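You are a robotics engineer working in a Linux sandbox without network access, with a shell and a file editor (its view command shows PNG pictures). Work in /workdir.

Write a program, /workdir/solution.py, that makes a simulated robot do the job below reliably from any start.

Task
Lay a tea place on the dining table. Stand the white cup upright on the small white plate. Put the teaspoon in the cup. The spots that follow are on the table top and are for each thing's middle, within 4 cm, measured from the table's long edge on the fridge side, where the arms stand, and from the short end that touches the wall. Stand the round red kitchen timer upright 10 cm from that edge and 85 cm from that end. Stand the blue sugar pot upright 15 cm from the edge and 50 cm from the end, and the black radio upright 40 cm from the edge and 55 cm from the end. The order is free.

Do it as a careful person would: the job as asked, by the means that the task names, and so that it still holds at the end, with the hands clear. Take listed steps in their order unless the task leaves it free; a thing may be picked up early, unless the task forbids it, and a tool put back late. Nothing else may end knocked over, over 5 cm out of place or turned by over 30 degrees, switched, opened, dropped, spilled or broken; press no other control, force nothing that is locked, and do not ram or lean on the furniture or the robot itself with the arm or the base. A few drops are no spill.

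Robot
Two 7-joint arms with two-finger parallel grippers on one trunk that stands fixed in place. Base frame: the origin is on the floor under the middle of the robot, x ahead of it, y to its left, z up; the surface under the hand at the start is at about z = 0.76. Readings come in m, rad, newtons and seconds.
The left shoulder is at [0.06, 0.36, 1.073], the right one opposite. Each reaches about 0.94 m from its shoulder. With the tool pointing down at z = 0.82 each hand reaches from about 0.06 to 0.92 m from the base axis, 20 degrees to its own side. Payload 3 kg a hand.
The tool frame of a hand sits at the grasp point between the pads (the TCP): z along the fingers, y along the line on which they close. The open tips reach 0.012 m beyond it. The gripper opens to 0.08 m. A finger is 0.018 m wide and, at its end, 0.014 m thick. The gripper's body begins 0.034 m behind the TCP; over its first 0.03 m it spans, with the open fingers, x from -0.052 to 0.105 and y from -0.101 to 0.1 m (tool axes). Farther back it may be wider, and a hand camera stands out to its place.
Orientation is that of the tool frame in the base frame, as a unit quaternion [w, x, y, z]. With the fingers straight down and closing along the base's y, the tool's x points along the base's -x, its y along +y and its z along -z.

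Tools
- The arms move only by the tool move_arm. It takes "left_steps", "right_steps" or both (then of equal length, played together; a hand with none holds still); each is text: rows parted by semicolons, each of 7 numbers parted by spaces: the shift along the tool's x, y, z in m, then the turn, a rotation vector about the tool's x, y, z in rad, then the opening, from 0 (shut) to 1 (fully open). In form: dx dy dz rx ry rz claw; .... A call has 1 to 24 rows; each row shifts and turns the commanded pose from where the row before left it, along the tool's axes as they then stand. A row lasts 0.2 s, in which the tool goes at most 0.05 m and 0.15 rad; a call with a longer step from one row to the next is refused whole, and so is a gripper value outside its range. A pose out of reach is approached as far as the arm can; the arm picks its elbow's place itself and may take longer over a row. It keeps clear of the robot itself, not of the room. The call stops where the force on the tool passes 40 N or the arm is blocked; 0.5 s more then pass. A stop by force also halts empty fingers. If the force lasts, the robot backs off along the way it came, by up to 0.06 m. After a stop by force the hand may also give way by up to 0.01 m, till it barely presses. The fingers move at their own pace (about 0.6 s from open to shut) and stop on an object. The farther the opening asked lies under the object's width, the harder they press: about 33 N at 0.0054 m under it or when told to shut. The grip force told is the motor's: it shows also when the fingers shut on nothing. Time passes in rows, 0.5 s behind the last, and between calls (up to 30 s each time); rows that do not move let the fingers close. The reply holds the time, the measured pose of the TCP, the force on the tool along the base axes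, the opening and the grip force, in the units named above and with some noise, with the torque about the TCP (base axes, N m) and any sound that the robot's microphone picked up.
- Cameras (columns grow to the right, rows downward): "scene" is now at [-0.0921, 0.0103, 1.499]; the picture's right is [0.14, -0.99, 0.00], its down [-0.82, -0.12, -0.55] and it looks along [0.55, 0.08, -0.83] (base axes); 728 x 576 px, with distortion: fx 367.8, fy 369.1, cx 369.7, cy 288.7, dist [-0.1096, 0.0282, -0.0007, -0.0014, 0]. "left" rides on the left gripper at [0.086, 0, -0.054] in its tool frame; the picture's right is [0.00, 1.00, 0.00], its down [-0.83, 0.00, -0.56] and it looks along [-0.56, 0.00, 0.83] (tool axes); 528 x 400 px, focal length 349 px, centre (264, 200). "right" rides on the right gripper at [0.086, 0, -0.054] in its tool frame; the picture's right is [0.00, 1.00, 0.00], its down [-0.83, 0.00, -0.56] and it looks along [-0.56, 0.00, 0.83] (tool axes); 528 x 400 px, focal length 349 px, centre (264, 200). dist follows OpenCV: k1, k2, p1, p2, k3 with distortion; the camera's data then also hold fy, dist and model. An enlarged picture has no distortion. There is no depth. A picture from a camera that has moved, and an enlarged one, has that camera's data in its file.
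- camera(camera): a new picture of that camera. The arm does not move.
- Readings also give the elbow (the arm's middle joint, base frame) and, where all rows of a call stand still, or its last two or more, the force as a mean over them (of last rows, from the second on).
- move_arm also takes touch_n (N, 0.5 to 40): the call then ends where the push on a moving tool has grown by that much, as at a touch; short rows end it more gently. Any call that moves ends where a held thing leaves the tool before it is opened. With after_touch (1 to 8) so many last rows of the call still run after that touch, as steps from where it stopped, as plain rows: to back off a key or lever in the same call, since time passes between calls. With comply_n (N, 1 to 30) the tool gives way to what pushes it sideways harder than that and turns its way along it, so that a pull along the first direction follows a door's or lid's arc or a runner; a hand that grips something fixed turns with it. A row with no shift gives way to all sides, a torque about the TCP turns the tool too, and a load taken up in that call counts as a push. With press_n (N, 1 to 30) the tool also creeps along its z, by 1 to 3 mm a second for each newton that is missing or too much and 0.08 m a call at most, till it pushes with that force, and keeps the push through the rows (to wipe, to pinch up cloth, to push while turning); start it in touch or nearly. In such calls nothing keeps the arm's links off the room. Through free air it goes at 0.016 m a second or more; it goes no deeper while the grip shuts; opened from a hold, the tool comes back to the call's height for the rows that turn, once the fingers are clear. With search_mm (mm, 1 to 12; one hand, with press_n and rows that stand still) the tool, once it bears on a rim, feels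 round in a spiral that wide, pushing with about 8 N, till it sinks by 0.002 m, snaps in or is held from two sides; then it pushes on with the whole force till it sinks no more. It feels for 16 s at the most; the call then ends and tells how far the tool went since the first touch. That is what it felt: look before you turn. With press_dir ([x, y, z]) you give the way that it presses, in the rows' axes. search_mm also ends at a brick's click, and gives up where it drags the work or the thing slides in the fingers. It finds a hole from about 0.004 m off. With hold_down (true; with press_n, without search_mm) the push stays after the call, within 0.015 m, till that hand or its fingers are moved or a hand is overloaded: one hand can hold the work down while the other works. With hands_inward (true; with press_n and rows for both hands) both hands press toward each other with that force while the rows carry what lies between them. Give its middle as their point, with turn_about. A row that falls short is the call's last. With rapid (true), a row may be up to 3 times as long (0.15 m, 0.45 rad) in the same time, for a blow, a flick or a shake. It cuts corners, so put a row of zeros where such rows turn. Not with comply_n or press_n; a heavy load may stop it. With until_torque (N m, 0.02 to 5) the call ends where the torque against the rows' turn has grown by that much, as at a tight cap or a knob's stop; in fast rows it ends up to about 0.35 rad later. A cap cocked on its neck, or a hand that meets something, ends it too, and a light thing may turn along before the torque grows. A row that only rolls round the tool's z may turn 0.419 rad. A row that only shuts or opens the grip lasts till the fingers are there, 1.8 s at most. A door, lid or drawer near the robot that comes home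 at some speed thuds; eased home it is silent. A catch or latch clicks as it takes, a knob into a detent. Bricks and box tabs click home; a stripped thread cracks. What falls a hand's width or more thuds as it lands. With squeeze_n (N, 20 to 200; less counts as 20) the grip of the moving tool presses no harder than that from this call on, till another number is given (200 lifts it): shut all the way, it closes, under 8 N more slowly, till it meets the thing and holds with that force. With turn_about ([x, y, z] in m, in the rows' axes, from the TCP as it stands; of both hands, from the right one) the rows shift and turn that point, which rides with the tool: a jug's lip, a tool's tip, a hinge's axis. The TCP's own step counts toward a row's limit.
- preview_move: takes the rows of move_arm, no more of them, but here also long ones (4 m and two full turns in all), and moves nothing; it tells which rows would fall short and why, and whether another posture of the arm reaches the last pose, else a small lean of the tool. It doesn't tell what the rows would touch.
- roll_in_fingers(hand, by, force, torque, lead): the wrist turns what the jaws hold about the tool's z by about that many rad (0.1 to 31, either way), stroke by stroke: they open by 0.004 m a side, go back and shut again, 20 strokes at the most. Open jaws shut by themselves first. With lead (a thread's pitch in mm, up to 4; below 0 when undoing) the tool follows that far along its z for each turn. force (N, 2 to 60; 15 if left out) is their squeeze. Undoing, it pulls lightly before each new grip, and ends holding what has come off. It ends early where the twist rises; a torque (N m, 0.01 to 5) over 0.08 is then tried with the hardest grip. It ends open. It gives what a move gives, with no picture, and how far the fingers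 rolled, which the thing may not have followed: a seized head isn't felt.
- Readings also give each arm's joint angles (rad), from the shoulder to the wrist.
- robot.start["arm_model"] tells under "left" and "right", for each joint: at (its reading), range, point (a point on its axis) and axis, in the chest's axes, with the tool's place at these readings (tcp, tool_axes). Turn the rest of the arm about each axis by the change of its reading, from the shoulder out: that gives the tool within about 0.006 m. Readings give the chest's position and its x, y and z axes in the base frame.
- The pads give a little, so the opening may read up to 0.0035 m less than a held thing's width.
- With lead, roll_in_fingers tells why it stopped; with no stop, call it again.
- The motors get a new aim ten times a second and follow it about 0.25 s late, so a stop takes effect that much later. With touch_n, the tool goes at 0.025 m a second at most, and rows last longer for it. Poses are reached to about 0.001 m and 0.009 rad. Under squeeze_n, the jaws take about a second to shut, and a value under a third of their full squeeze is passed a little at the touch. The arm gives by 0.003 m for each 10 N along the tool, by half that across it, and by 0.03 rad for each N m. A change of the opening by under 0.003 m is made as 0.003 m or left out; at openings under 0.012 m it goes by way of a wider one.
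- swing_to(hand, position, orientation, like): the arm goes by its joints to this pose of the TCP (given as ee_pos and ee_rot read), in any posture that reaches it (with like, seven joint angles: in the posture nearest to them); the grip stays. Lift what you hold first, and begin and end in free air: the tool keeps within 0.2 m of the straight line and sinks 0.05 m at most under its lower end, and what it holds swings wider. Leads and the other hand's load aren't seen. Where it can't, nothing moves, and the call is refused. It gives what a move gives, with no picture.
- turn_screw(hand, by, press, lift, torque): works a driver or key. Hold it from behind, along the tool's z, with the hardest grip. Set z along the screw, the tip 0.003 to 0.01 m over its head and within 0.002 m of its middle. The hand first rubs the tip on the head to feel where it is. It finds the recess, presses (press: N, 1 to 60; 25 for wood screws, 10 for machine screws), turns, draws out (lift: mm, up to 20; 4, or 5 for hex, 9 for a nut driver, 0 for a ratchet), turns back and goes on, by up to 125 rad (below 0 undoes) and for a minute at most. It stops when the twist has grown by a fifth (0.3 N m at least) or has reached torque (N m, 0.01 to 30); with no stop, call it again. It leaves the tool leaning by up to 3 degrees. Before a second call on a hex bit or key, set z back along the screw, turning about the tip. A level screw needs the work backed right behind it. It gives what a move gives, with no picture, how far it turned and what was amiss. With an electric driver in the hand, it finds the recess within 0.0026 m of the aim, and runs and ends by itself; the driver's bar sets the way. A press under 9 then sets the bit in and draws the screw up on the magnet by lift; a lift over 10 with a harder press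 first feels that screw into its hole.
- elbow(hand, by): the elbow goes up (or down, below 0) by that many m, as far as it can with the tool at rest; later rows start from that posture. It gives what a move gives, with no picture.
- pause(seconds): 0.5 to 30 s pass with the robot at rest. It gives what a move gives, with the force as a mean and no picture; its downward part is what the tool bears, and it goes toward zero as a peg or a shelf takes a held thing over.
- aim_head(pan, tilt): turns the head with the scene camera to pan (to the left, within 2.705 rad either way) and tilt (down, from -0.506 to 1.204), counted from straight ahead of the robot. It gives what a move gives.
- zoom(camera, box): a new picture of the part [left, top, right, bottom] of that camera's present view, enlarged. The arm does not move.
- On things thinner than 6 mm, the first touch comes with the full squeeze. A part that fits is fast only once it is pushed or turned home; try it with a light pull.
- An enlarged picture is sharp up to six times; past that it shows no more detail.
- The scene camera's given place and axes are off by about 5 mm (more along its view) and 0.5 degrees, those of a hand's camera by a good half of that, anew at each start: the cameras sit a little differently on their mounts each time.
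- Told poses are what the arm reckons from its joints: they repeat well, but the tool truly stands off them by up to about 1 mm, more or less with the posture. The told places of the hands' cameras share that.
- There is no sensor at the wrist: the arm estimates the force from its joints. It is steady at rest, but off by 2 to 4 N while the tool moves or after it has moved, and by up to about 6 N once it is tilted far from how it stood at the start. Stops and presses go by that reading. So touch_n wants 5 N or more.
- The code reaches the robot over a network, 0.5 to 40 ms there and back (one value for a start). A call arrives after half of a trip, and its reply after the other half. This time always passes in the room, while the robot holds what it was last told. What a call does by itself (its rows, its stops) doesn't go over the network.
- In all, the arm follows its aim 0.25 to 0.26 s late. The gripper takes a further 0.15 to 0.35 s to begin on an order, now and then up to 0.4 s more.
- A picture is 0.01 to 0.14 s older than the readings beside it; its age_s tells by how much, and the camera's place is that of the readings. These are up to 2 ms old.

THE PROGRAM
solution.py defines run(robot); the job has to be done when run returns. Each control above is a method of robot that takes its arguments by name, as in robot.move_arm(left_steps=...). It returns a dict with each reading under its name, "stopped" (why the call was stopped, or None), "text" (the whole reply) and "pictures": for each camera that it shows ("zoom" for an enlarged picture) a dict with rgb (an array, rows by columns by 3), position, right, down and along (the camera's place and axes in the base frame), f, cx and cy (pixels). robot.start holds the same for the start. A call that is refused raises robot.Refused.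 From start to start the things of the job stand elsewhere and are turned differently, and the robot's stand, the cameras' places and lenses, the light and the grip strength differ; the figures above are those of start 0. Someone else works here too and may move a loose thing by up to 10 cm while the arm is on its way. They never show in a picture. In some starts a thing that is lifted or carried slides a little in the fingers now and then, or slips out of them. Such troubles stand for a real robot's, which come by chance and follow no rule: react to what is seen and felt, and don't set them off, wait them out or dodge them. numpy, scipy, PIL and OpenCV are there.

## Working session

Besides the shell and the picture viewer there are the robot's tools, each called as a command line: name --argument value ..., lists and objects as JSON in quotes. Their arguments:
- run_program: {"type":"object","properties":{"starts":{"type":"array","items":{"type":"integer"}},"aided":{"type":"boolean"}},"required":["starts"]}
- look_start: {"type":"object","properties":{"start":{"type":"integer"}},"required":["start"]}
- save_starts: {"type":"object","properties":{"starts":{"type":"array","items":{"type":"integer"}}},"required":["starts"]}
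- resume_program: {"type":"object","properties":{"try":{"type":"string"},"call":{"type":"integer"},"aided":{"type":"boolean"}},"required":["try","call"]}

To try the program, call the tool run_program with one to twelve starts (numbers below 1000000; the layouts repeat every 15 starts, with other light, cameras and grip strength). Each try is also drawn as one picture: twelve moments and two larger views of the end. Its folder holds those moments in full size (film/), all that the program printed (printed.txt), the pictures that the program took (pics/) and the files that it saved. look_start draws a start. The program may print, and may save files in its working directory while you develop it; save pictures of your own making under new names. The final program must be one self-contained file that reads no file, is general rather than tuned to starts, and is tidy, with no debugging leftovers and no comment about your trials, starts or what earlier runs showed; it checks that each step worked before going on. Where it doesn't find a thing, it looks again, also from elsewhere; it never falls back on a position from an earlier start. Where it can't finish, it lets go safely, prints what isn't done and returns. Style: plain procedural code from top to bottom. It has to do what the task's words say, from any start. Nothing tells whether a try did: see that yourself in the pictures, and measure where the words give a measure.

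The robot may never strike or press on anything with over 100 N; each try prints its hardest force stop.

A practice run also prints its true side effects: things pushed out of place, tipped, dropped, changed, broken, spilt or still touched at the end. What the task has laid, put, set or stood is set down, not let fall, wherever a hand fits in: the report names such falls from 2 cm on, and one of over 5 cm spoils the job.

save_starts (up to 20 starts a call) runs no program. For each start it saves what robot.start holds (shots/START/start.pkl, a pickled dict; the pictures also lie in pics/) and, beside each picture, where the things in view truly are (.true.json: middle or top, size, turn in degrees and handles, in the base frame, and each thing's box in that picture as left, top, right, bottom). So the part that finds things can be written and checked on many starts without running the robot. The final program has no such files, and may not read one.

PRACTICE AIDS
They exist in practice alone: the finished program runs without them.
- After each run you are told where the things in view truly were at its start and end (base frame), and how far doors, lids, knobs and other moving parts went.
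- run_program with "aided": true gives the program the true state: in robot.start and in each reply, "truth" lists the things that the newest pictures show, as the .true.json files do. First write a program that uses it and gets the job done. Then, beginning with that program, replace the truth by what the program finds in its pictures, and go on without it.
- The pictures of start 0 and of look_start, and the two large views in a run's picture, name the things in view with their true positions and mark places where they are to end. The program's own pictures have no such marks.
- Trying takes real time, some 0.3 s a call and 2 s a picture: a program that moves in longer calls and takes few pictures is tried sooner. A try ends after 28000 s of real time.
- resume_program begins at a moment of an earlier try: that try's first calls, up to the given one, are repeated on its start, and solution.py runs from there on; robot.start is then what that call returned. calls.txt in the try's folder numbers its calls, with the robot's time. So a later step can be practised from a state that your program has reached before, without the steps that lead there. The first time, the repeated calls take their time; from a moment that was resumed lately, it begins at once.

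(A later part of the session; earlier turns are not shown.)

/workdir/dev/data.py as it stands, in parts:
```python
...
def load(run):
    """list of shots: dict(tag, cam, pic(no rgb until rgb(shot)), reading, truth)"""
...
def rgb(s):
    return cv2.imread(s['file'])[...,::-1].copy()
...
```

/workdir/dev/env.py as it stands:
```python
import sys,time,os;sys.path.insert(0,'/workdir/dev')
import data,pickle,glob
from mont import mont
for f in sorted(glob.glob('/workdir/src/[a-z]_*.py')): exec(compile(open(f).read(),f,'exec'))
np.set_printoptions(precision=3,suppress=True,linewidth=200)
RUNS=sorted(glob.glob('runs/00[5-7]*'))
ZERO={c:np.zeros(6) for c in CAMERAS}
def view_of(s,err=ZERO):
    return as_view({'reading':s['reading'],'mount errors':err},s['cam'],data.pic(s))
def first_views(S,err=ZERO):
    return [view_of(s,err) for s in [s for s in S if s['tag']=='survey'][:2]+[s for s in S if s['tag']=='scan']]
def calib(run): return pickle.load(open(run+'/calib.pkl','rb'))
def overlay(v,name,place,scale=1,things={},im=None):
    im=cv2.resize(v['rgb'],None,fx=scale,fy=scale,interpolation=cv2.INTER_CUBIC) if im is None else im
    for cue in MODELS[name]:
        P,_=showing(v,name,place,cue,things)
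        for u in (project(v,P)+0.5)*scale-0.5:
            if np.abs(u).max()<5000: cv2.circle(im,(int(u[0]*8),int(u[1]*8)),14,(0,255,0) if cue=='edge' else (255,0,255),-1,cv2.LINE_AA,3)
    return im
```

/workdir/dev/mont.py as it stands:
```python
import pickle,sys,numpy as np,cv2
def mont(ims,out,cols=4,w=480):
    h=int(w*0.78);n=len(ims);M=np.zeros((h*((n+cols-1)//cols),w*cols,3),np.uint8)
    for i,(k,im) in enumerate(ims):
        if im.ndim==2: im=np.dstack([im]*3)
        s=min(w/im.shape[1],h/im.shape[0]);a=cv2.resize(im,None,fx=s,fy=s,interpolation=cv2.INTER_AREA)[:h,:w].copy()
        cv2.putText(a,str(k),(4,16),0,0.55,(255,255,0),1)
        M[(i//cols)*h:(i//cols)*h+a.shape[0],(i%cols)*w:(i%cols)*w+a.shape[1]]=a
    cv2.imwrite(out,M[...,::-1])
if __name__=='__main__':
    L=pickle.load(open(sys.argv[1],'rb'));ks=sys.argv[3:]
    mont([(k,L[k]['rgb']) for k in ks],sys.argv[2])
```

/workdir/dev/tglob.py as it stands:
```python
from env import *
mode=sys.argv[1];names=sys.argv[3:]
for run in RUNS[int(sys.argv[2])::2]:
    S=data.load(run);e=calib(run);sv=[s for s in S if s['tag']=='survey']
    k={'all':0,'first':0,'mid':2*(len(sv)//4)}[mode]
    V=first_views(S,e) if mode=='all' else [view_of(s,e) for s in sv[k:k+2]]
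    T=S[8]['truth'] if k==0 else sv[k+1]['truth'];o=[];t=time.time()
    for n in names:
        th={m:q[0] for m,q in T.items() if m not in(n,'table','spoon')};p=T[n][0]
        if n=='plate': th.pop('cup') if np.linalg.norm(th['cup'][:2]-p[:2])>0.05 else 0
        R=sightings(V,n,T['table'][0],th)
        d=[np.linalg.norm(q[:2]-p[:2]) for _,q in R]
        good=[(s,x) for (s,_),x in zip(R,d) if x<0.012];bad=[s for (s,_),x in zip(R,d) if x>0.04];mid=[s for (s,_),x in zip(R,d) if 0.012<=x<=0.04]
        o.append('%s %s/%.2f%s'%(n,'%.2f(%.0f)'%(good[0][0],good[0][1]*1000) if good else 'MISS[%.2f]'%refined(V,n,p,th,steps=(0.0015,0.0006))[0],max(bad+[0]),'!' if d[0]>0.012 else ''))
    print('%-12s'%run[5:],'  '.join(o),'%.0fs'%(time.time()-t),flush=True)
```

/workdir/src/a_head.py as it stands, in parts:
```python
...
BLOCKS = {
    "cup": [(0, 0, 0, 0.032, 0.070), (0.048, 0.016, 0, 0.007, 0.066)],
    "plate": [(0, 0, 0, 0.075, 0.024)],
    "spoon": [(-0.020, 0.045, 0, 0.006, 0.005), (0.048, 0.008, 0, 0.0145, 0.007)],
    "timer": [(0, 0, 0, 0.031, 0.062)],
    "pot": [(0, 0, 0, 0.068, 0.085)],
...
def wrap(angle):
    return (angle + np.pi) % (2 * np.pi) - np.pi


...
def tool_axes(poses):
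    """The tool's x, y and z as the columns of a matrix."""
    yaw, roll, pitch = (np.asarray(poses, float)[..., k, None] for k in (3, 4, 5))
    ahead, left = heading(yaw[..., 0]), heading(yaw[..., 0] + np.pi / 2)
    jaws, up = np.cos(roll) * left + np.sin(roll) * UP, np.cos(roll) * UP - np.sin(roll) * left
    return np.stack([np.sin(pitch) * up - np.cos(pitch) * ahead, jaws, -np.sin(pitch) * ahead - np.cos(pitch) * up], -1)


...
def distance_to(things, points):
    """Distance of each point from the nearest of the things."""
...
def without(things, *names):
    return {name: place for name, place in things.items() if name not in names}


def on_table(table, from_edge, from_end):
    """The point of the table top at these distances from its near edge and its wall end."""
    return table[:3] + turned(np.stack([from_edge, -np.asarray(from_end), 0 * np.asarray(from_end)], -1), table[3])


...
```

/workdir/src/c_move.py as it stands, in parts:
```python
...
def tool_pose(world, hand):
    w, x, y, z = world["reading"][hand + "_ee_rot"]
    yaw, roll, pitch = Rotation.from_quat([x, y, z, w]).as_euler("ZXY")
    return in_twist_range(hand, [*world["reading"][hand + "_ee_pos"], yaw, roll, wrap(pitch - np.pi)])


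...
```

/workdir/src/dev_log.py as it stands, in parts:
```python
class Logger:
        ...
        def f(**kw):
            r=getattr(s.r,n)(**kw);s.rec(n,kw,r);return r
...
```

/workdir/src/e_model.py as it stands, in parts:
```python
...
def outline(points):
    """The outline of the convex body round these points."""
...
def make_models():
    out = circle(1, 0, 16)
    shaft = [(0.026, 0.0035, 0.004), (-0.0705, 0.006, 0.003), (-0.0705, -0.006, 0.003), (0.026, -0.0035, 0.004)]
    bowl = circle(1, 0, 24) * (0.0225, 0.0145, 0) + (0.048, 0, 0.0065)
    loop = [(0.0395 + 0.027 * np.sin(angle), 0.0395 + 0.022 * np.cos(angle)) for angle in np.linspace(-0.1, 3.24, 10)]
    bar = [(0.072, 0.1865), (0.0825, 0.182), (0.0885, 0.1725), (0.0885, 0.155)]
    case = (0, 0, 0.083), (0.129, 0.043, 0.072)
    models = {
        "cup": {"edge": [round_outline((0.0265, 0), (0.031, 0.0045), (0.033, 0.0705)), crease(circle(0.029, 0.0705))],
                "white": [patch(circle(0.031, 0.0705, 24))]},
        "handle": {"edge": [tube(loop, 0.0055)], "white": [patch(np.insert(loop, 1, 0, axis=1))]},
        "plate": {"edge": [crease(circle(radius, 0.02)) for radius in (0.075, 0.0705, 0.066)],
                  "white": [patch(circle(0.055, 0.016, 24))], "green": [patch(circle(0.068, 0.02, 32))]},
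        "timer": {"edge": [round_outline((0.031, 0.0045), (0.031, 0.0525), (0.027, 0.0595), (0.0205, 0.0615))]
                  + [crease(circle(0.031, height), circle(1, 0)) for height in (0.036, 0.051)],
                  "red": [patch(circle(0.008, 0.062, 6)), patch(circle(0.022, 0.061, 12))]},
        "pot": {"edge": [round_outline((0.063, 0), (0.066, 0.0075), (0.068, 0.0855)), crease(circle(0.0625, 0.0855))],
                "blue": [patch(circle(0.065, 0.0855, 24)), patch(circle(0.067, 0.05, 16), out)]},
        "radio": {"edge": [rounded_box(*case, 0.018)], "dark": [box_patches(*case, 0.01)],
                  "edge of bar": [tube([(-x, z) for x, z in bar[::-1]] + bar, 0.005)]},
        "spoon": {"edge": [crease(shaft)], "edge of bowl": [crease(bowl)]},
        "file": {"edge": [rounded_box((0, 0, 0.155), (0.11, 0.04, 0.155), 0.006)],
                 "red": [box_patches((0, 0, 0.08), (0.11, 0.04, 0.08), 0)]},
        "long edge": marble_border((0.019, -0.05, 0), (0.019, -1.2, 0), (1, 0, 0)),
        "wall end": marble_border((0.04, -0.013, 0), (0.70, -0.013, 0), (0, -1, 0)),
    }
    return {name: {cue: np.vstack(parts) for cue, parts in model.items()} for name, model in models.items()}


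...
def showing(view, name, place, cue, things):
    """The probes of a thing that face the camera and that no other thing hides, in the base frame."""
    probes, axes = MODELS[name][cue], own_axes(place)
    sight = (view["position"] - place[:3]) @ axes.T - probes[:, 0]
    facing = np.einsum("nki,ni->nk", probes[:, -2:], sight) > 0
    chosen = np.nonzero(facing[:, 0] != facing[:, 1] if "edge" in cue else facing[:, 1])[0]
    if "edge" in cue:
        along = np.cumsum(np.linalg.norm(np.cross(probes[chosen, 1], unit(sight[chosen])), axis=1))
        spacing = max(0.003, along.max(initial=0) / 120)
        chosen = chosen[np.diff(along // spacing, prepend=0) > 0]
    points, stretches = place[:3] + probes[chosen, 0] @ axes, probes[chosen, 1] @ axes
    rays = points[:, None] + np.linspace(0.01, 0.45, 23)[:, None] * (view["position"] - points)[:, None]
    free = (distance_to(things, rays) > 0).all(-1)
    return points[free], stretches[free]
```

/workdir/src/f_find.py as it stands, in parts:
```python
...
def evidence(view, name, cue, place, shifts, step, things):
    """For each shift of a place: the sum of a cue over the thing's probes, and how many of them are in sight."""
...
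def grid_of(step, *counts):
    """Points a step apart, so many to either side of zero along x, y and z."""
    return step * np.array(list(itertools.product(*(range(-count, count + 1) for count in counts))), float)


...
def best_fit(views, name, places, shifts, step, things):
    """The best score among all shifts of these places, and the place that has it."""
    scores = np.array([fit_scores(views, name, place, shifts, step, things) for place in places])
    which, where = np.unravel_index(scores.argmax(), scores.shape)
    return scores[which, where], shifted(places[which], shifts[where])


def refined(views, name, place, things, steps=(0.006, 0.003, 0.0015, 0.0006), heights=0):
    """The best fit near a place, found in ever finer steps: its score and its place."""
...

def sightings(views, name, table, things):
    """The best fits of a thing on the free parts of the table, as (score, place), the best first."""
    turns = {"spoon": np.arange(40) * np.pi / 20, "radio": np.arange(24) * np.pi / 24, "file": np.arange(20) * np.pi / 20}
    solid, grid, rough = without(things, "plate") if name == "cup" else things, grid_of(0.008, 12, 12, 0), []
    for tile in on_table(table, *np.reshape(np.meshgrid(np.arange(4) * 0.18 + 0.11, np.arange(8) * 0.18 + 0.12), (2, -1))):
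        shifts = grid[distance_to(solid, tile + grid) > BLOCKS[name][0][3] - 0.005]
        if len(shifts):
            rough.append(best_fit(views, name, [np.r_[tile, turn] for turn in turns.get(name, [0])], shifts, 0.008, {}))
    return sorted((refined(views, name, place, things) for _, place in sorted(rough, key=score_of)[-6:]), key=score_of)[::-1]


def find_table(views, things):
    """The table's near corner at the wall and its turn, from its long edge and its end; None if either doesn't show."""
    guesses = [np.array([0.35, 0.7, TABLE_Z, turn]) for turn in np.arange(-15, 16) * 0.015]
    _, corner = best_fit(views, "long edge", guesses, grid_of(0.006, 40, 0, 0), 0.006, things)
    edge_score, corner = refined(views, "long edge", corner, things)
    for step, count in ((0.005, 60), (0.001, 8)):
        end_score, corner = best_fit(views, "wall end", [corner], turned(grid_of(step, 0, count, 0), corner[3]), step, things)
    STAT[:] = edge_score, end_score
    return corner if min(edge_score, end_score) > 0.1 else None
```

View /workdir/pics/a.png

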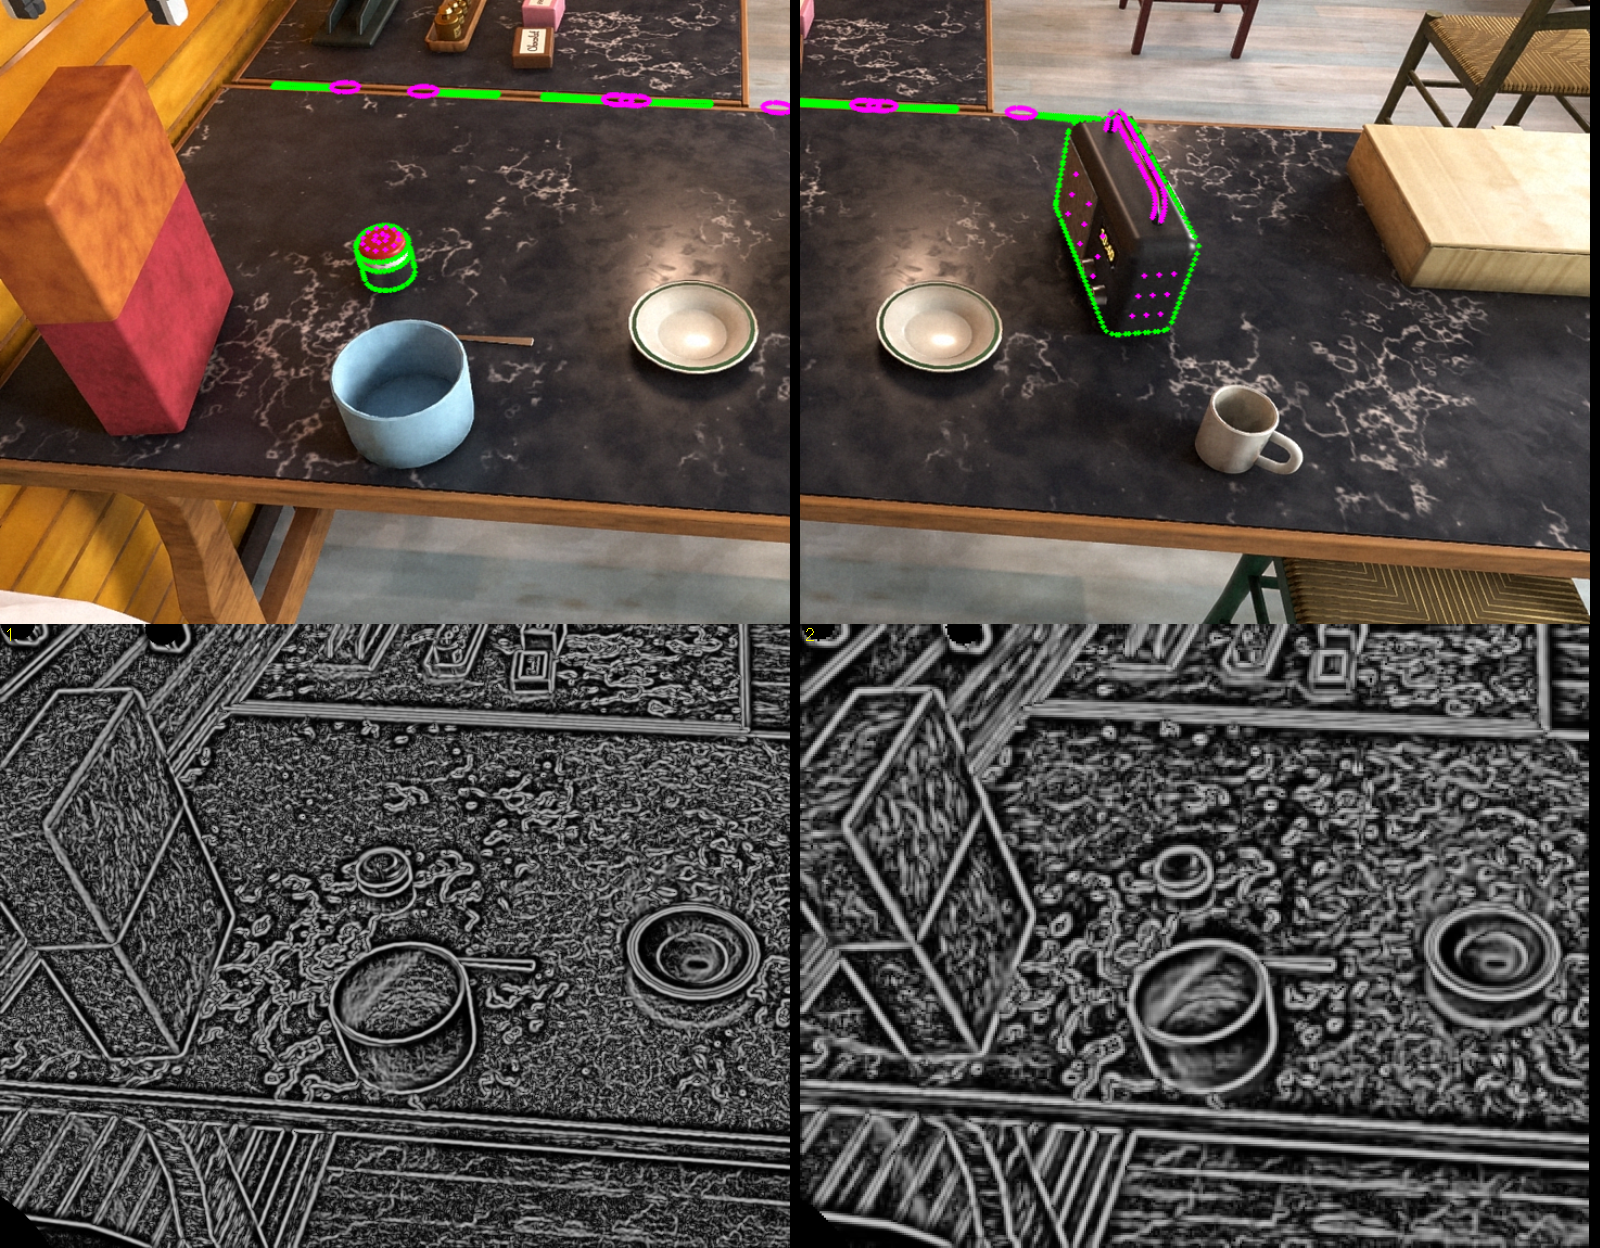

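```bash
cd /workdir && export OMP_NUM_THREADS=1; python - <<'E'
import sys;sys.path.insert(0,'dev')
from env import *
run='runs/006_start8'
S=data.load(run);e=calib(run);V=first_views(S,e)[:2];T=S[8]['truth']
n='timer';th={m:q[0] for m,q in T.items() if m not in(n,'table','spoon')};print(th)
q=np.array([0.536, 0.654, 0.76 , 0.   ])
for cue in MODELS[n]:
    for v in V: print(cue,evidence(v,n,cue,q,np.zeros((1,3)),0.0006,th).ravel())
im=overlay(V[0],n,q,things=th,scale=2)
cv2.imwrite('pics/a.png',im[200:900,:700,::-1])
E
```

```text
{'cup': array([ 0.495, -0.323,  0.76 , -2.217]), 'plate': array([ 0.637, -0.016,  0.76 , -1.623]), 'pot': array([0.488, 0.279, 0.76 , 0.873]), 'radio': array([ 0.768, -0.229,  0.76 , -2.967]), 'file': array([0.55, 0.57, 0.76, 0.14])}
edge [3.48 5.  ]
edge [0. 0.]
red [0. 0.]
red [0. 0.]
```

```bash
cd /workdir && python - <<'E'
s=open('src/e_model.py').read()
s=s.replace("(distance_to(things, rays) > 0).all(-1)","(distance_to(things, rays) > 0.005).all(-1)").replace("np.linspace(0.01, 0.45, 23)","np.linspace(0.01, 0.45, 32)")
open('src/e_model.py','w').write(s)
s=open('src/f_find.py').read()
a=s.index('def sightings');b=s.index('def find_table')
s=s[:a]+'''def sightings(views, name, table, things):
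    """The best fits of a thing on the free parts of the table, as (score, place), the best first."""
    turns = {"spoon": np.arange(40) * np.pi / 20, "radio": np.arange(24) * np.pi / 24, "file": np.arange(20) * np.pi / 20}
    solid, grid, rough = without(things, "plate") if name == "cup" else things, grid_of(0.008, 10, 10, 0), []
    for from_edge, from_end in itertools.product(np.linspace(0.12, 0.61, 4), np.linspace(0.12, 1.42, 9)):
        tile = on_table(table, from_edge, from_end)
        shifts = grid[distance_to(solid, tile + grid) > BLOCKS[name][0][3] - 0.01]
        if len(shifts):
            rough.append(best_fit(views, name, [np.r_[tile, turn] for turn in turns.get(name, [0])], shifts, 0.008, {}))
    return sorted((refined(views, name, place, things) for _, place in sorted(rough, key=score_of)[-6:]), key=score_of)[::-1]


'''+s[b:]
open('src/f_find.py','w').write(s)
E
export OMP_NUM_THREADS=1; for m in first all; do for k in 0 1; do python dev/tglob.py $m $k file radio pot plate timer cup spoon > /tmp/o$k & done; wait; cat /tmp/o0 /tmp/o1; echo; done
```

```text
005_start1   file 0.52(1)/0.24  radio 0.30(3)/0.24  pot 0.29(2)/0.04  plate 0.55(1)/0.06  timer 0.47(1)/0.16  cup 0.54(1)/0.19  spoon 0.43(1)/0.23 14s
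005_start17  file 0.54(1)/0.27  radio 0.35(3)/0.24  pot 0.40(2)/0.04  plate 0.56(1)/0.10  timer 0.47(1)/0.01  cup 0.50(1)/0.20  spoon 0.39(2)/0.21 14s
006_start4   file 0.53(2)/0.16  radio 0.48(2)/0.27  pot 0.44(2)/0.09  plate 0.51(2)/0.06  timer 0.54(2)/0.17  cup 0.47(2)/0.17  spoon 0.44(2)/0.24 14s
006_start6   file 0.51(2)/0.24  radio 0.41(7)/0.24  pot 0.31(1)/0.05  plate 0.57(2)/0.08  timer 0.43(1)/0.08  cup 0.50(5)/0.18  spoon 0.41(2)/0.23 14s
006_start8   file 0.53(2)/0.26  radio 0.36(2)/0.20  pot 0.39(1)/0.04  plate 0.52(0)/0.05  timer 0.45(1)/0.18  cup 0.49(1)/0.19  spoon 0.06(9)/0.22! 14s
007_start21  file 0.54(1)/0.25  radio 0.42(6)/0.25  pot 0.32(1)/0.04  plate 0.54(1)/0.07  timer 0.44(1)/0.16  cup 0.46(3)/0.19  spoon 0.40(3)/0.26 15s
007_start24  file 0.50(3)/0.23  radio 0.37(1)/0.20  pot 0.24(1)/0.05  plate 0.37(1)/0.07  timer 0.45(1)/0.06  cup 0.51(2)/0.20  spoon 0.48(2)/0.25 14s
007_start26  file 0.53(2)/0.25  radio 0.32(2)/0.23  pot 0.36(2)/0.05  plate 0.53(1)/0.10  timer 0.40(1)/0.16  cup 0.50(2)/0.19  spoon 0.55(2)/0.27 14s
007_start28  file 0.52(3)/0.27  radio 0.43(3)/0.20  pot 0.36(2)/0.03  plate 0.51(0)/0.08  timer 0.50(2)/0.25  cup 0.55(2)/0.15  spoon 0.54(1)/0.23 15s
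005_start15  file 0.53(1)/0.25  radio 0.46(2)/0.20  pot 0.39(1)/0.04  plate 0.50(2)/0.06  timer 0.39(1)/0.17  cup 0.49(2)/0.17  spoon 0.45(2)/0.23 14s
006_start3   file 0.51(2)/0.25  radio 0.41(1)/0.24  pot 0.33(1)/0.04  plate 0.52(1)/0.06  timer 0.43(0)/0.08  cup 0.50(2)/0.20  spoon 0.48(1)/0.25 14s
006_start5   file 0.52(3)/0.26  radio 0.35(4)/0.22  pot 0.38(2)/0.06  plate 0.54(0)/0.09  timer 0.44(1)/0.09  cup 0.53(1)/0.18  spoon 0.49(2)/0.22 14s
006_start7   file 0.54(2)/0.24  radio 0.38(1)/0.27  pot 0.40(1)/0.04  plate 0.54(1)/0.07  timer 0.47(1)/0.16  cup 0.44(1)/0.21  spoon MISS[0.39]/0.25! 14s
007_start18  file 0.53(2)/0.26  radio 0.44(2)/0.24  pot 0.29(2)/0.11  plate 0.54(1)/0.08  timer 0.45(2)/0.15  cup 0.52(2)/0.15  spoon 0.49(1)/0.22 14s
007_start23  file 0.54(2)/0.31  radio 0.37(2)/0.18  pot 0.41(1)/0.10  plate 0.52(1)/0.07  timer 0.48(1)/0.09  cup 0.50(1)/0.18  spoon MISS[0.02]/0.26! 14s
007_start25  file 0.49(4)/0.25  radio 0.31(1)/0.23  pot 0.43(1)/0.04  plate 0.54(0)/0.05  timer 0.49(1)/0.04  cup 0.56(1)/0.18  spoon 0.41(3)/0.25 14s
007_start27  file 0.51(3)/0.25  radio 0.42(2)/0.23  pot 0.24(1)/0.04  plate 0.53(1)/0.08  timer 0.44(2)/0.06  cup 0.53(1)/0.18  spoon 0.46(1)/0.12 14s
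007_start29  file 0.52(3)/0.28  radio 0.43(1)/0.24  pot 0.25(1)/0.03  plate 0.54(1)/0.04  timer 0.45(1)/0.19  cup 0.41(2)/0.19  spoon 0.46(0)/0.28 15s
Still running in the background as job /tmp/bash_jobs.1000/78d76513e787 (pid 2818).
```

```bash
tail -19 /tmp/bash_jobs.1000/78d76513e787/stdout
```

```text
005_start1   file 0.54(1)/0.20  radio 0.24(1)/0.12  pot 0.33(2)/0.10  plate 0.50(1)/0.06  timer 0.47(1)/0.09  cup 0.53(2)/0.17  spoon 0.50(1)/0.23 53s
005_start17  file 0.53(1)/0.27  radio 0.29(2)/0.14  pot 0.35(1)/0.03  plate 0.51(1)/0.10  timer 0.49(1)/0.06  cup 0.51(1)/0.15  spoon 0.46(1)/0.21 56s
006_start4   file 0.53(2)/0.19  radio 0.47(1)/0.17  pot 0.45(2)/0.07  plate 0.47(1)/0.06  timer 0.47(2)/0.06  cup 0.48(3)/0.15  spoon 0.53(2)/0.24 54s
006_start6   file 0.51(0)/0.27  radio 0.39(2)/0.13  pot 0.25(1)/0.13  plate 0.47(2)/0.08  timer 0.42(1)/0.08  cup 0.48(4)/0.15  spoon 0.50(2)/0.23 54s
006_start8   file 0.48(1)/0.27  radio 0.34(1)/0.18  pot 0.34(1)/0.08  plate 0.49(0)/0.05  timer 0.44(1)/0.12  cup 0.53(1)/0.15  spoon 0.55(2)/0.27 55s
007_start21  file 0.54(1)/0.25  radio 0.40(1)/0.15  pot 0.34(1)/0.03  plate 0.45(1)/0.07  timer 0.47(1)/0.06  cup 0.49(2)/0.14  spoon 0.47(2)/0.26 55s
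007_start24  file 0.48(1)/0.33  radio 0.30(1)/0.15  pot 0.29(2)/0.12  plate 0.38(0)/0.07  timer 0.42(1)/0.12  cup 0.49(2)/0.15  spoon 0.53(1)/0.18 55s
007_start26  file 0.52(1)/0.19  radio 0.35(2)/0.12  pot 0.31(1)/0.04  plate 0.53(1)/0.10  timer 0.43(1)/0.08  cup 0.54(1)/0.15  spoon 0.58(1)/0.21 59s
007_start28  file 0.52(3)/0.21  radio 0.43(3)/0.12  pot 0.39(1)/0.11  plate 0.48(0)/0.08  timer 0.50(2)/0.10  cup 0.51(2)/0.15  spoon 0.58(1)/0.19 56s
005_start15  file 0.54(0)/0.22  radio 0.43(1)/0.15  pot 0.36(1)/0.04  plate 0.47(1)/0.06  timer 0.42(1)/0.07  cup 0.51(2)/0.15  spoon 0.62(1)/0.23 54s
006_start3   file 0.43(1)/0.13  radio 0.38(1)/0.14  pot 0.21(1)/0.03  plate 0.52(1)/0.06  timer 0.46(1)/0.08  cup 0.51(2)/0.14  spoon 0.56(1)/0.25 56s
006_start5   file 0.52(2)/0.26  radio 0.25(3)/0.17  pot 0.32(1)/0.05  plate 0.54(0)/0.09  timer 0.43(1)/0.10  cup 0.54(0)/0.14  spoon 0.60(2)/0.23 54s
006_start7   file 0.52(2)/0.20  radio 0.36(1)/0.15  pot 0.41(1)/0.04  plate 0.50(1)/0.07  timer 0.47(1)/0.05  cup 0.48(1)/0.15  spoon 0.49(1)/0.25 55s
007_start18  file 0.54(2)/0.24  radio 0.39(1)/0.11  pot 0.22(2)/0.11  plate 0.50(1)/0.08  timer 0.45(3)/0.15  cup 0.49(1)/0.15  spoon 0.56(1)/0.22 56s
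007_start23  file 0.49(1)/0.31  radio 0.36(2)/0.15  pot 0.42(1)/0.05  plate 0.45(1)/0.07  timer 0.46(1)/0.13  cup 0.52(1)/0.16  spoon 0.58(1)/0.24 56s
007_start25  file 0.50(3)/0.25  radio 0.29(1)/0.16  pot 0.44(1)/0.04  plate 0.52(0)/0.05  timer 0.47(1)/0.04  cup 0.53(2)/0.13  spoon 0.47(3)/0.23 54s
007_start27  file 0.51(2)/0.24  radio 0.42(1)/0.14  pot 0.34(1)/0.13  plate 0.53(1)/0.08  timer 0.45(2)/0.10  cup 0.49(1)/0.18  spoon 0.62(1)/0.19 58s
007_start29  file 0.43(3)/0.25  radio 0.35(1)/0.21  pot 0.23(1)/0.03  plate 0.52(0)/0.04  timer 0.44(1)/0.05  cup 0.41(2)/0.16  spoon 0.50(1)/0.28 57s
```

```bash
cd /workdir && export OMP_NUM_THREADS=1; python - <<'E'
import sys;sys.path.insert(0,'dev')
from env import *
ims=[]
for run in ['runs/007_start29','runs/007_start25','runs/007_start21','runs/007_start23']:
    S=data.load(run);e=calib(run)
    for tag,cam in [('lifted spoon','h'),('over spoon','h'),('over spoon','s'),('down spoon','h'),('left spoon','h'),('final','s')]:
        s=[s for s in S if s['tag']==tag and (s['cam']=='scene')==(cam=='s')][-1]
        ims.append((tag,data.rgb(s)))
mont(ims,'pics/a.png',6,320)
E
grep -h "^spoon" runs/007*/out.txt; grep -h -E "TOUCH|down" runs/007_start2[59]/out.txt | cut -c1-200
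```

```text
spoon left cost 1.50 [ 0.517  0.04   0.774 -1.134  0.    -0.2  ] [ 0.354 -0.026  0.89  -0.873  0.     0.971] rise 0.025
spoon left cost 4.10 [ 0.66   0.417  0.772 -2.059  0.     0.   ] [ 0.47   0.02   0.876 -0.75   0.     1.171] rise 0.025
spoon left cost 1.03 [ 0.61   0.184  0.775 -1.571  0.     0.6  ] [ 0.664 -0.033  0.891 -0.524  0.    -0.571] rise 0.025
spoon left cost 0.36 [ 0.596  0.202  0.775 -0.262  0.     0.5  ] [ 0.817 -0.062  0.877 -0.524  0.    -0.671] rise 0.025
spoon left cost 0.42 [ 0.525  0.162  0.775 -0.227  0.     0.5  ] [ 0.817 -0.061  0.877 -0.489  0.    -0.671] rise 0.025
spoon left cost 1.88 [ 0.693  0.399  0.774 -2.67   0.    -0.2  ] [ 0.437  0.023  0.89  -0.838  0.     0.971] rise 0.025
spoon right cost 2.04 [0.404 0.114 0.774 1.379 0.    0.2  ] [ 0.523 -0.047  0.867  3.473  0.    -0.971] rise 0.025
spoon right cost 1.49 [ 0.51   0.134  0.774  1.571  0.    -0.2  ] [ 0.387 -0.009  0.89   0.785  0.     0.971] rise 0.025
spoon left cost 1.26 [0.653 0.111 0.775 0.017 0.    0.5  ] [ 0.616 -0.095  0.877 -0.768  0.    -0.671] rise 0.025
spoon left cost 1.23 [ 0.457  0.268  0.775 -1.396  0.     0.6  ] [ 0.561  0.028  0.891 -0.611  0.    -0.571] rise 0.025
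   59.5 down ([0.473, -0.012, 0.8], -39.0, 0, [0.765, 0.835]) [0.4576, -0.0002, 0.8126] [-0.6, -0.6, -2.1] 0.0634 42.6 [0.443, 0.442, 0.271, 2.255, -0.258, 0.475, 0.234] stopped in row 7 (left hand): 
   90.8 down ([0.431, -0.14, 0.777], -104.0, 0, [0.76, 0.795]) [0.4308, -0.1403, 0.7916] [-0.6, -1.1, -0.1] 0.0611 43.0 [1.051, 0.651, -0.117, 1.92, 0.136, 0.576, -0.199] stopped in row 7 (left hand):
   132.7 down ([0.446, 0.015, 0.836], -48.0, 67, [0.769, 0.902]) [0.4378, 0.0232, 0.8897] [-2.7, -2.6, 0.7] 0.0107 42.9 [0.972, 0.761, -0.274, 1.496, 0.056, 1.876, -0.18] 
   65.1 down ([0.48, -0.09, 0.777], 151.0, 0, [0.76, 0.795]) [0.4805, -0.0899, 0.7928] [0.0, -0.2, -0.9] 0.0616 28.4 [0.705, 0.634, 0.113, 1.943, -0.131, 0.574, 1.431] stopped in row 7 (left hand): th
   89.4 down ([0.547, 0.063, 0.8], 60.0, 0, [0.765, 0.836]) [0.5367, 0.0451, 0.8136] [1.1, -0.2, -1.8] 0.0651 29.1 [0.316, 0.506, 0.255, 2.129, -0.243, 0.531, -1.082] stopped in row 7 (left hand): the
   121.8 down ([0.78, 0.21, 0.856], 23.0, 1, [0.76, 0.953]) [0.7794, 0.2108, 0.9486] [0.5, 0.7, -9.0] 0.0119 28.5 [0.222, 0.529, 0.019, 1.887, 0.419, 0.11, -2.8] stopped in row 7 (left hand): the forc
   150.2 down ([0.553, 0.034, 0.836], 144.0, 67, [0.77, 0.903]) [0.5616, 0.0279, 0.891] [1.4, -0.2, 0.3] 0.0105 28.9 [0.527, 0.365, 0.031, 2.374, -0.126, -0.169, 0.072] 
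   170.5 down ([0.528, 0.258, 0.804], 97.0, 2, [0.759, 0.849]) [0.4975, 0.2036, 0.8276] [0.7, 0.1, -5.0] 0.0077 29.3 [0.291, 0.244, 0.047, 2.515, -0.038, 0.384, -0.152] stopped in row 7 (left hand): t
```

View /workdir/pics/a.png

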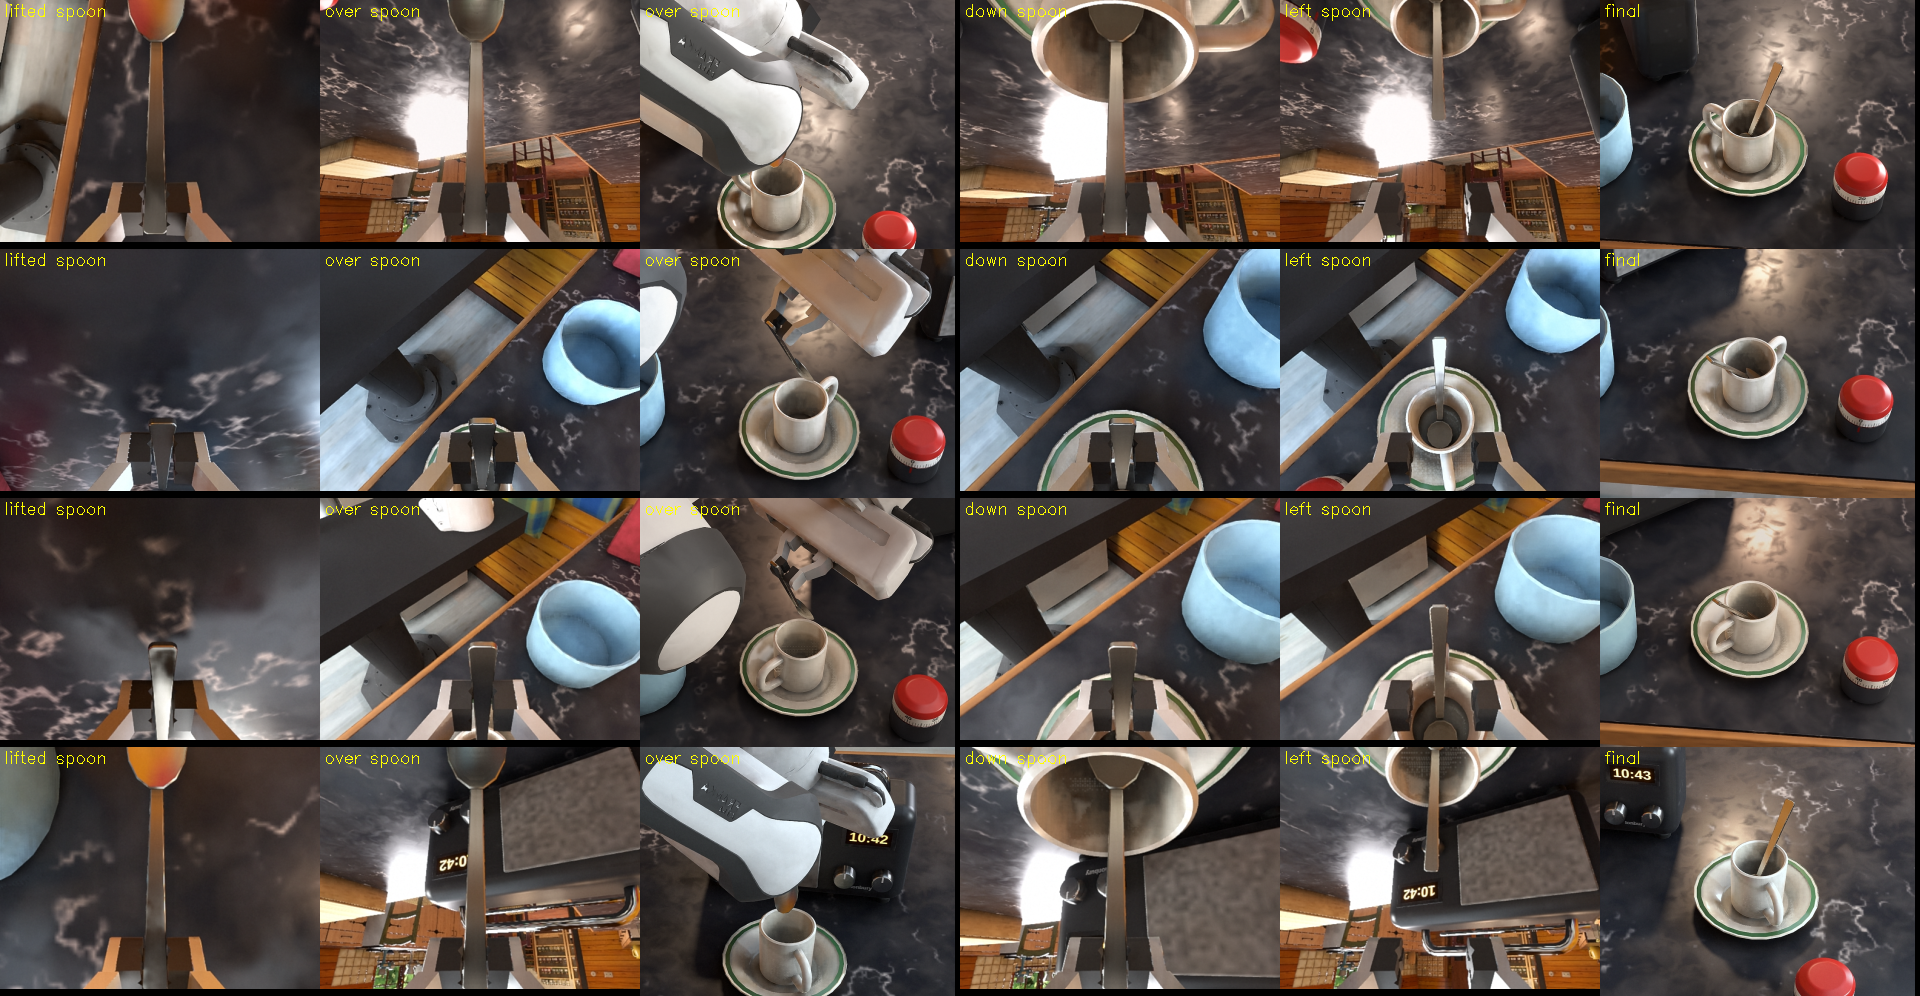

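```bash
cd /workdir && export OMP_NUM_THREADS=1; cat > dev/slide.py <<'E'
from env import *
# true in-hand change of each held thing (tool frame, mm) against the moment before the grip
for run in (sys.argv[1:] or RUNS):
    S=data.load(run);o=[];ref=None
    for s in S:
        tag=s['tag'].split()
        if s['cam']=='scene' or tag[0] not in('at','lifted','over','down','lost'): continue
        n=tag[1];pose=tool_pose(s,s['cam']);t=s['truth'][n][1]
        if n not in s['fresh']: o.append('?');continue
        loc=(np.array(t['centre'])-pose[:3])@tool_axes(pose)
        if tag[0]=='at': ref=loc;o.append('| '+n);continue
        d=np.round((loc-ref)*1000).astype(int)
        if np.abs(d).max()>4 or tag[0]=='lost' or(t['tilt']>3 and n!='spoon'): o.append('%s%s t%d'%(tag[0],d,t['tilt']))
    print(run[5:],' '.join(o))
E
python dev/slide.py
```

```text
005_start1 | cup | timer | spoon | pot | radio
005_start15 | cup lost[  1 -48  45] t0 | cup | timer | spoon | pot | radio
005_start17 | cup | timer | pot lifted[-10  -5   3] t3 over[-10  -4   2] t1 down[-10  -4   2] t1 | spoon | radio
006_start3 | cup | timer | spoon lost[0 1 1] t45
006_start4 | cup | timer | spoon | pot | radio
006_start5 | cup | timer | spoon | pot lifted[ 5 -4  2] t3 over[ 5 -5  3] t1 down[ 5 -4  2] t1 | radio
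006_start6 | cup | timer | pot lifted[9 3 2] t2 over[9 3 2] t2 down[9 3 2] t1 | radio | spoon | spoon
006_start7 | cup | timer | spoon | pot | radio
006_start8 | cup | timer | spoon | pot lifted[5 2 2] t3 over[5 3 2] t1 down[5 2 3] t2
007_start18 | timer | cup | spoon | pot lifted[ 6 -3  2] t2 over[ 6 -4  2] t1 down[ 7 -4  1] t1 | radio over[3 0 6] t1 down[2 0 7] t1
007_start21 | timer | pot lifted[ 8 -4  2] t3 over[ 8 -3  3] t1 down[ 8 -3  1] t0 | cup | spoon | radio
007_start23 | radio | timer | cup | spoon | pot lifted[5 3 3] t2 over[6 4 2] t2 down[6 3 2] t1 | radio
007_start24 | radio over[-1 -1  5] t1 down[0 0 5] t1 | cup | spoon | radio | timer | pot lifted[ 5 -3  3] t3
007_start25 | cup | timer | spoon | radio lost[20 28 15] t1
007_start26 | cup | timer | spoon | pot lifted[5 2 4] t3 over[6 2 2] t1 down[5 1 3] t1 | radio
007_start27 | cup | timer | spoon | pot lifted[10  3  2] t2 over[9 3 2] t1 down[9 3 1] t1 | radio
007_start28 | timer | cup | spoon | pot lifted[ 9 -3 26] t0 over[10 -2 25] t0 down[11 -2 25] t0 | radio
007_start29 | timer | cup | radio | spoon | pot
```

```bash
cd /workdir && python - <<'E'
s=open('src/e_model.py').read()
s=s.replace('''        "file": {''','''        "stirrer": {"edge": [outline(leaning)]},
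        "file": {''')
s=s.replace('''    models = {''','''    leaning = [(x, side * width, z + thickness) for x, width, z in ((0.012, 0.004, 0.053), (0.058, 0.006, 0.117))
               for side in (-1, 1) for thickness in (-0.001, 0.003)]
    models = {''')
open('src/e_model.py','w').write(s)
E
cat > /tmp/t1.py <<'E'
import sys;sys.path.insert(0,'/workdir/dev')
from env import *
ims=[]
for run in RUNS:
    S=data.load(run);e=calib(run);sv=[s for s in S if s['tag']=='survey'];o=[]
    groups=[sv[k:k+2] for k in range(0,len(sv),2)]+[[s] for s in S if s['tag'] in('left spoon','final','left cup')]
    for g in groups:
        T=g[-1]['truth'];cup=T['cup'][0]
        if np.linalg.norm(cup[:2]-T['plate'][0][:2])>0.02: continue
        inc=T['spoon'][1]['foot_top_z'][1]>0.85;V=[view_of(s,e) for s in g]
        th={m:q[0] for m,q in T.items() if m not in('cup','table','spoon')}
        sc,p=best_fit(V,'stirrer',[np.r_[cup[:3],a] for a in np.arange(90)*np.pi/45],grid_of(0.002,2,2,1),0.002,th)
        d=np.array(T['spoon'][1]['centre'][:2])-cup[:2]
        o.append(('%s:%.2f(%d)'%(g[0]['tag'][0].upper(),sc,np.degrees(wrap(p[3]-np.arctan2(d[1],d[0])))) if inc else '%s:%.2f'%(g[0]['tag'][0],sc)))
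        if inc and g[0]['tag']=='final' and len(ims)<8:
            im=overlay(V[0],'stirrer',p);ims.append(('',im[130:450,170:560]))
    print(run[5:],' '.join(o))
mont(ims,'pics/a.png',4,400)
E
export OMP_NUM_THREADS=1; python /tmp/t1.py
```

```text
005_start1 s:0.25 s:0.25 s:0.24 S:0.30(-2) S:0.29(-2) S:0.29(-2) l:0.10 L:0.29(-2) F:0.27(-2)
005_start15 s:0.17 s:0.17 s:0.16 S:0.42(4) S:0.41(4) S:0.37(4) l:0.10 L:0.44(4) F:0.30(4)
005_start17 s:0.31 s:0.31 s:0.31 S:0.31(53) S:0.31(57) l:0.09 L:0.28(1) F:0.27(-2)
006_start3 s:0.16 s:0.17 s:0.16 s:0.16 s:0.16 s:0.16 s:0.16 s:0.16 s:0.17 s:0.16 s:0.16 s:0.17 l:0.09 f:0.11
006_start4 s:0.21 s:0.20 S:0.40(1) S:0.41(1) S:0.41(1) l:0.08 L:0.39(1) F:0.34(1)
006_start5 s:0.22 s:0.22 S:0.35(4) S:0.37(4) S:0.36(4) l:0.14 L:0.33(4) F:0.31(4)
006_start6 s:0.26 s:0.27 s:0.26 s:0.26 s:0.26 S:0.33(6) l:0.09 l:0.00 L:0.32(-1) F:0.28(2)
006_start7 s:0.23 s:0.23 S:0.32(-8) S:0.31(-8) S:0.31(-8) l:0.11 L:0.34(3) F:0.27(-8)
006_start8 s:0.17 s:0.17 S:0.39(-2) S:0.39(-2) S:0.39(-2) S:0.39(-2) S:0.38(-2) S:0.39(-2) S:0.39(-2) S:0.39(-2) S:0.40(-2) S:0.38(-2) l:0.06 L:0.41(-2) F:0.37(1)
007_start18 s:0.14 S:0.28(2) S:0.28(2) S:0.29(2) l:0.07 L:0.26(2) F:0.24(6)
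007_start21 s:0.26 S:0.34(0) S:0.34(4) l:0.13 L:0.30(-3) F:0.29(0)
007_start23 s:0.15 S:0.39(-6) S:0.39(-6) S:0.39(-6) l:0.09 L:0.42(-6) F:0.36(-6)
007_start24 s:0.15 s:0.15 S:0.46(3) S:0.45(3) S:0.45(3) S:0.45(3) l:0.10 L:0.34(3) F:0.42(3)
007_start25 s:0.34 s:0.34 s:0.34 S:0.35(63) S:0.34(63) l:0.12 L:0.32(0) F:0.25(0)
007_start26 s:0.24 s:0.24 S:0.29(-10) S:0.28(-10) S:0.28(-10) l:0.11 L:0.18(-2) F:0.24(-6)
007_start27 s:0.20 s:0.20 S:0.29(-11) S:0.29(-11) S:0.28(-7) l:0.11 L:0.32(0) F:0.25(-15)
007_start28 s:0.20 S:0.34(-1) S:0.34(-1) S:0.34(-1) l:0.14 L:0.39(2) F:0.33(-1)
007_start29 s:0.25 s:0.26 S:0.39(-5) S:0.38(-5) l:0.10 L:0.34(-5) F:0.36(-5)
```

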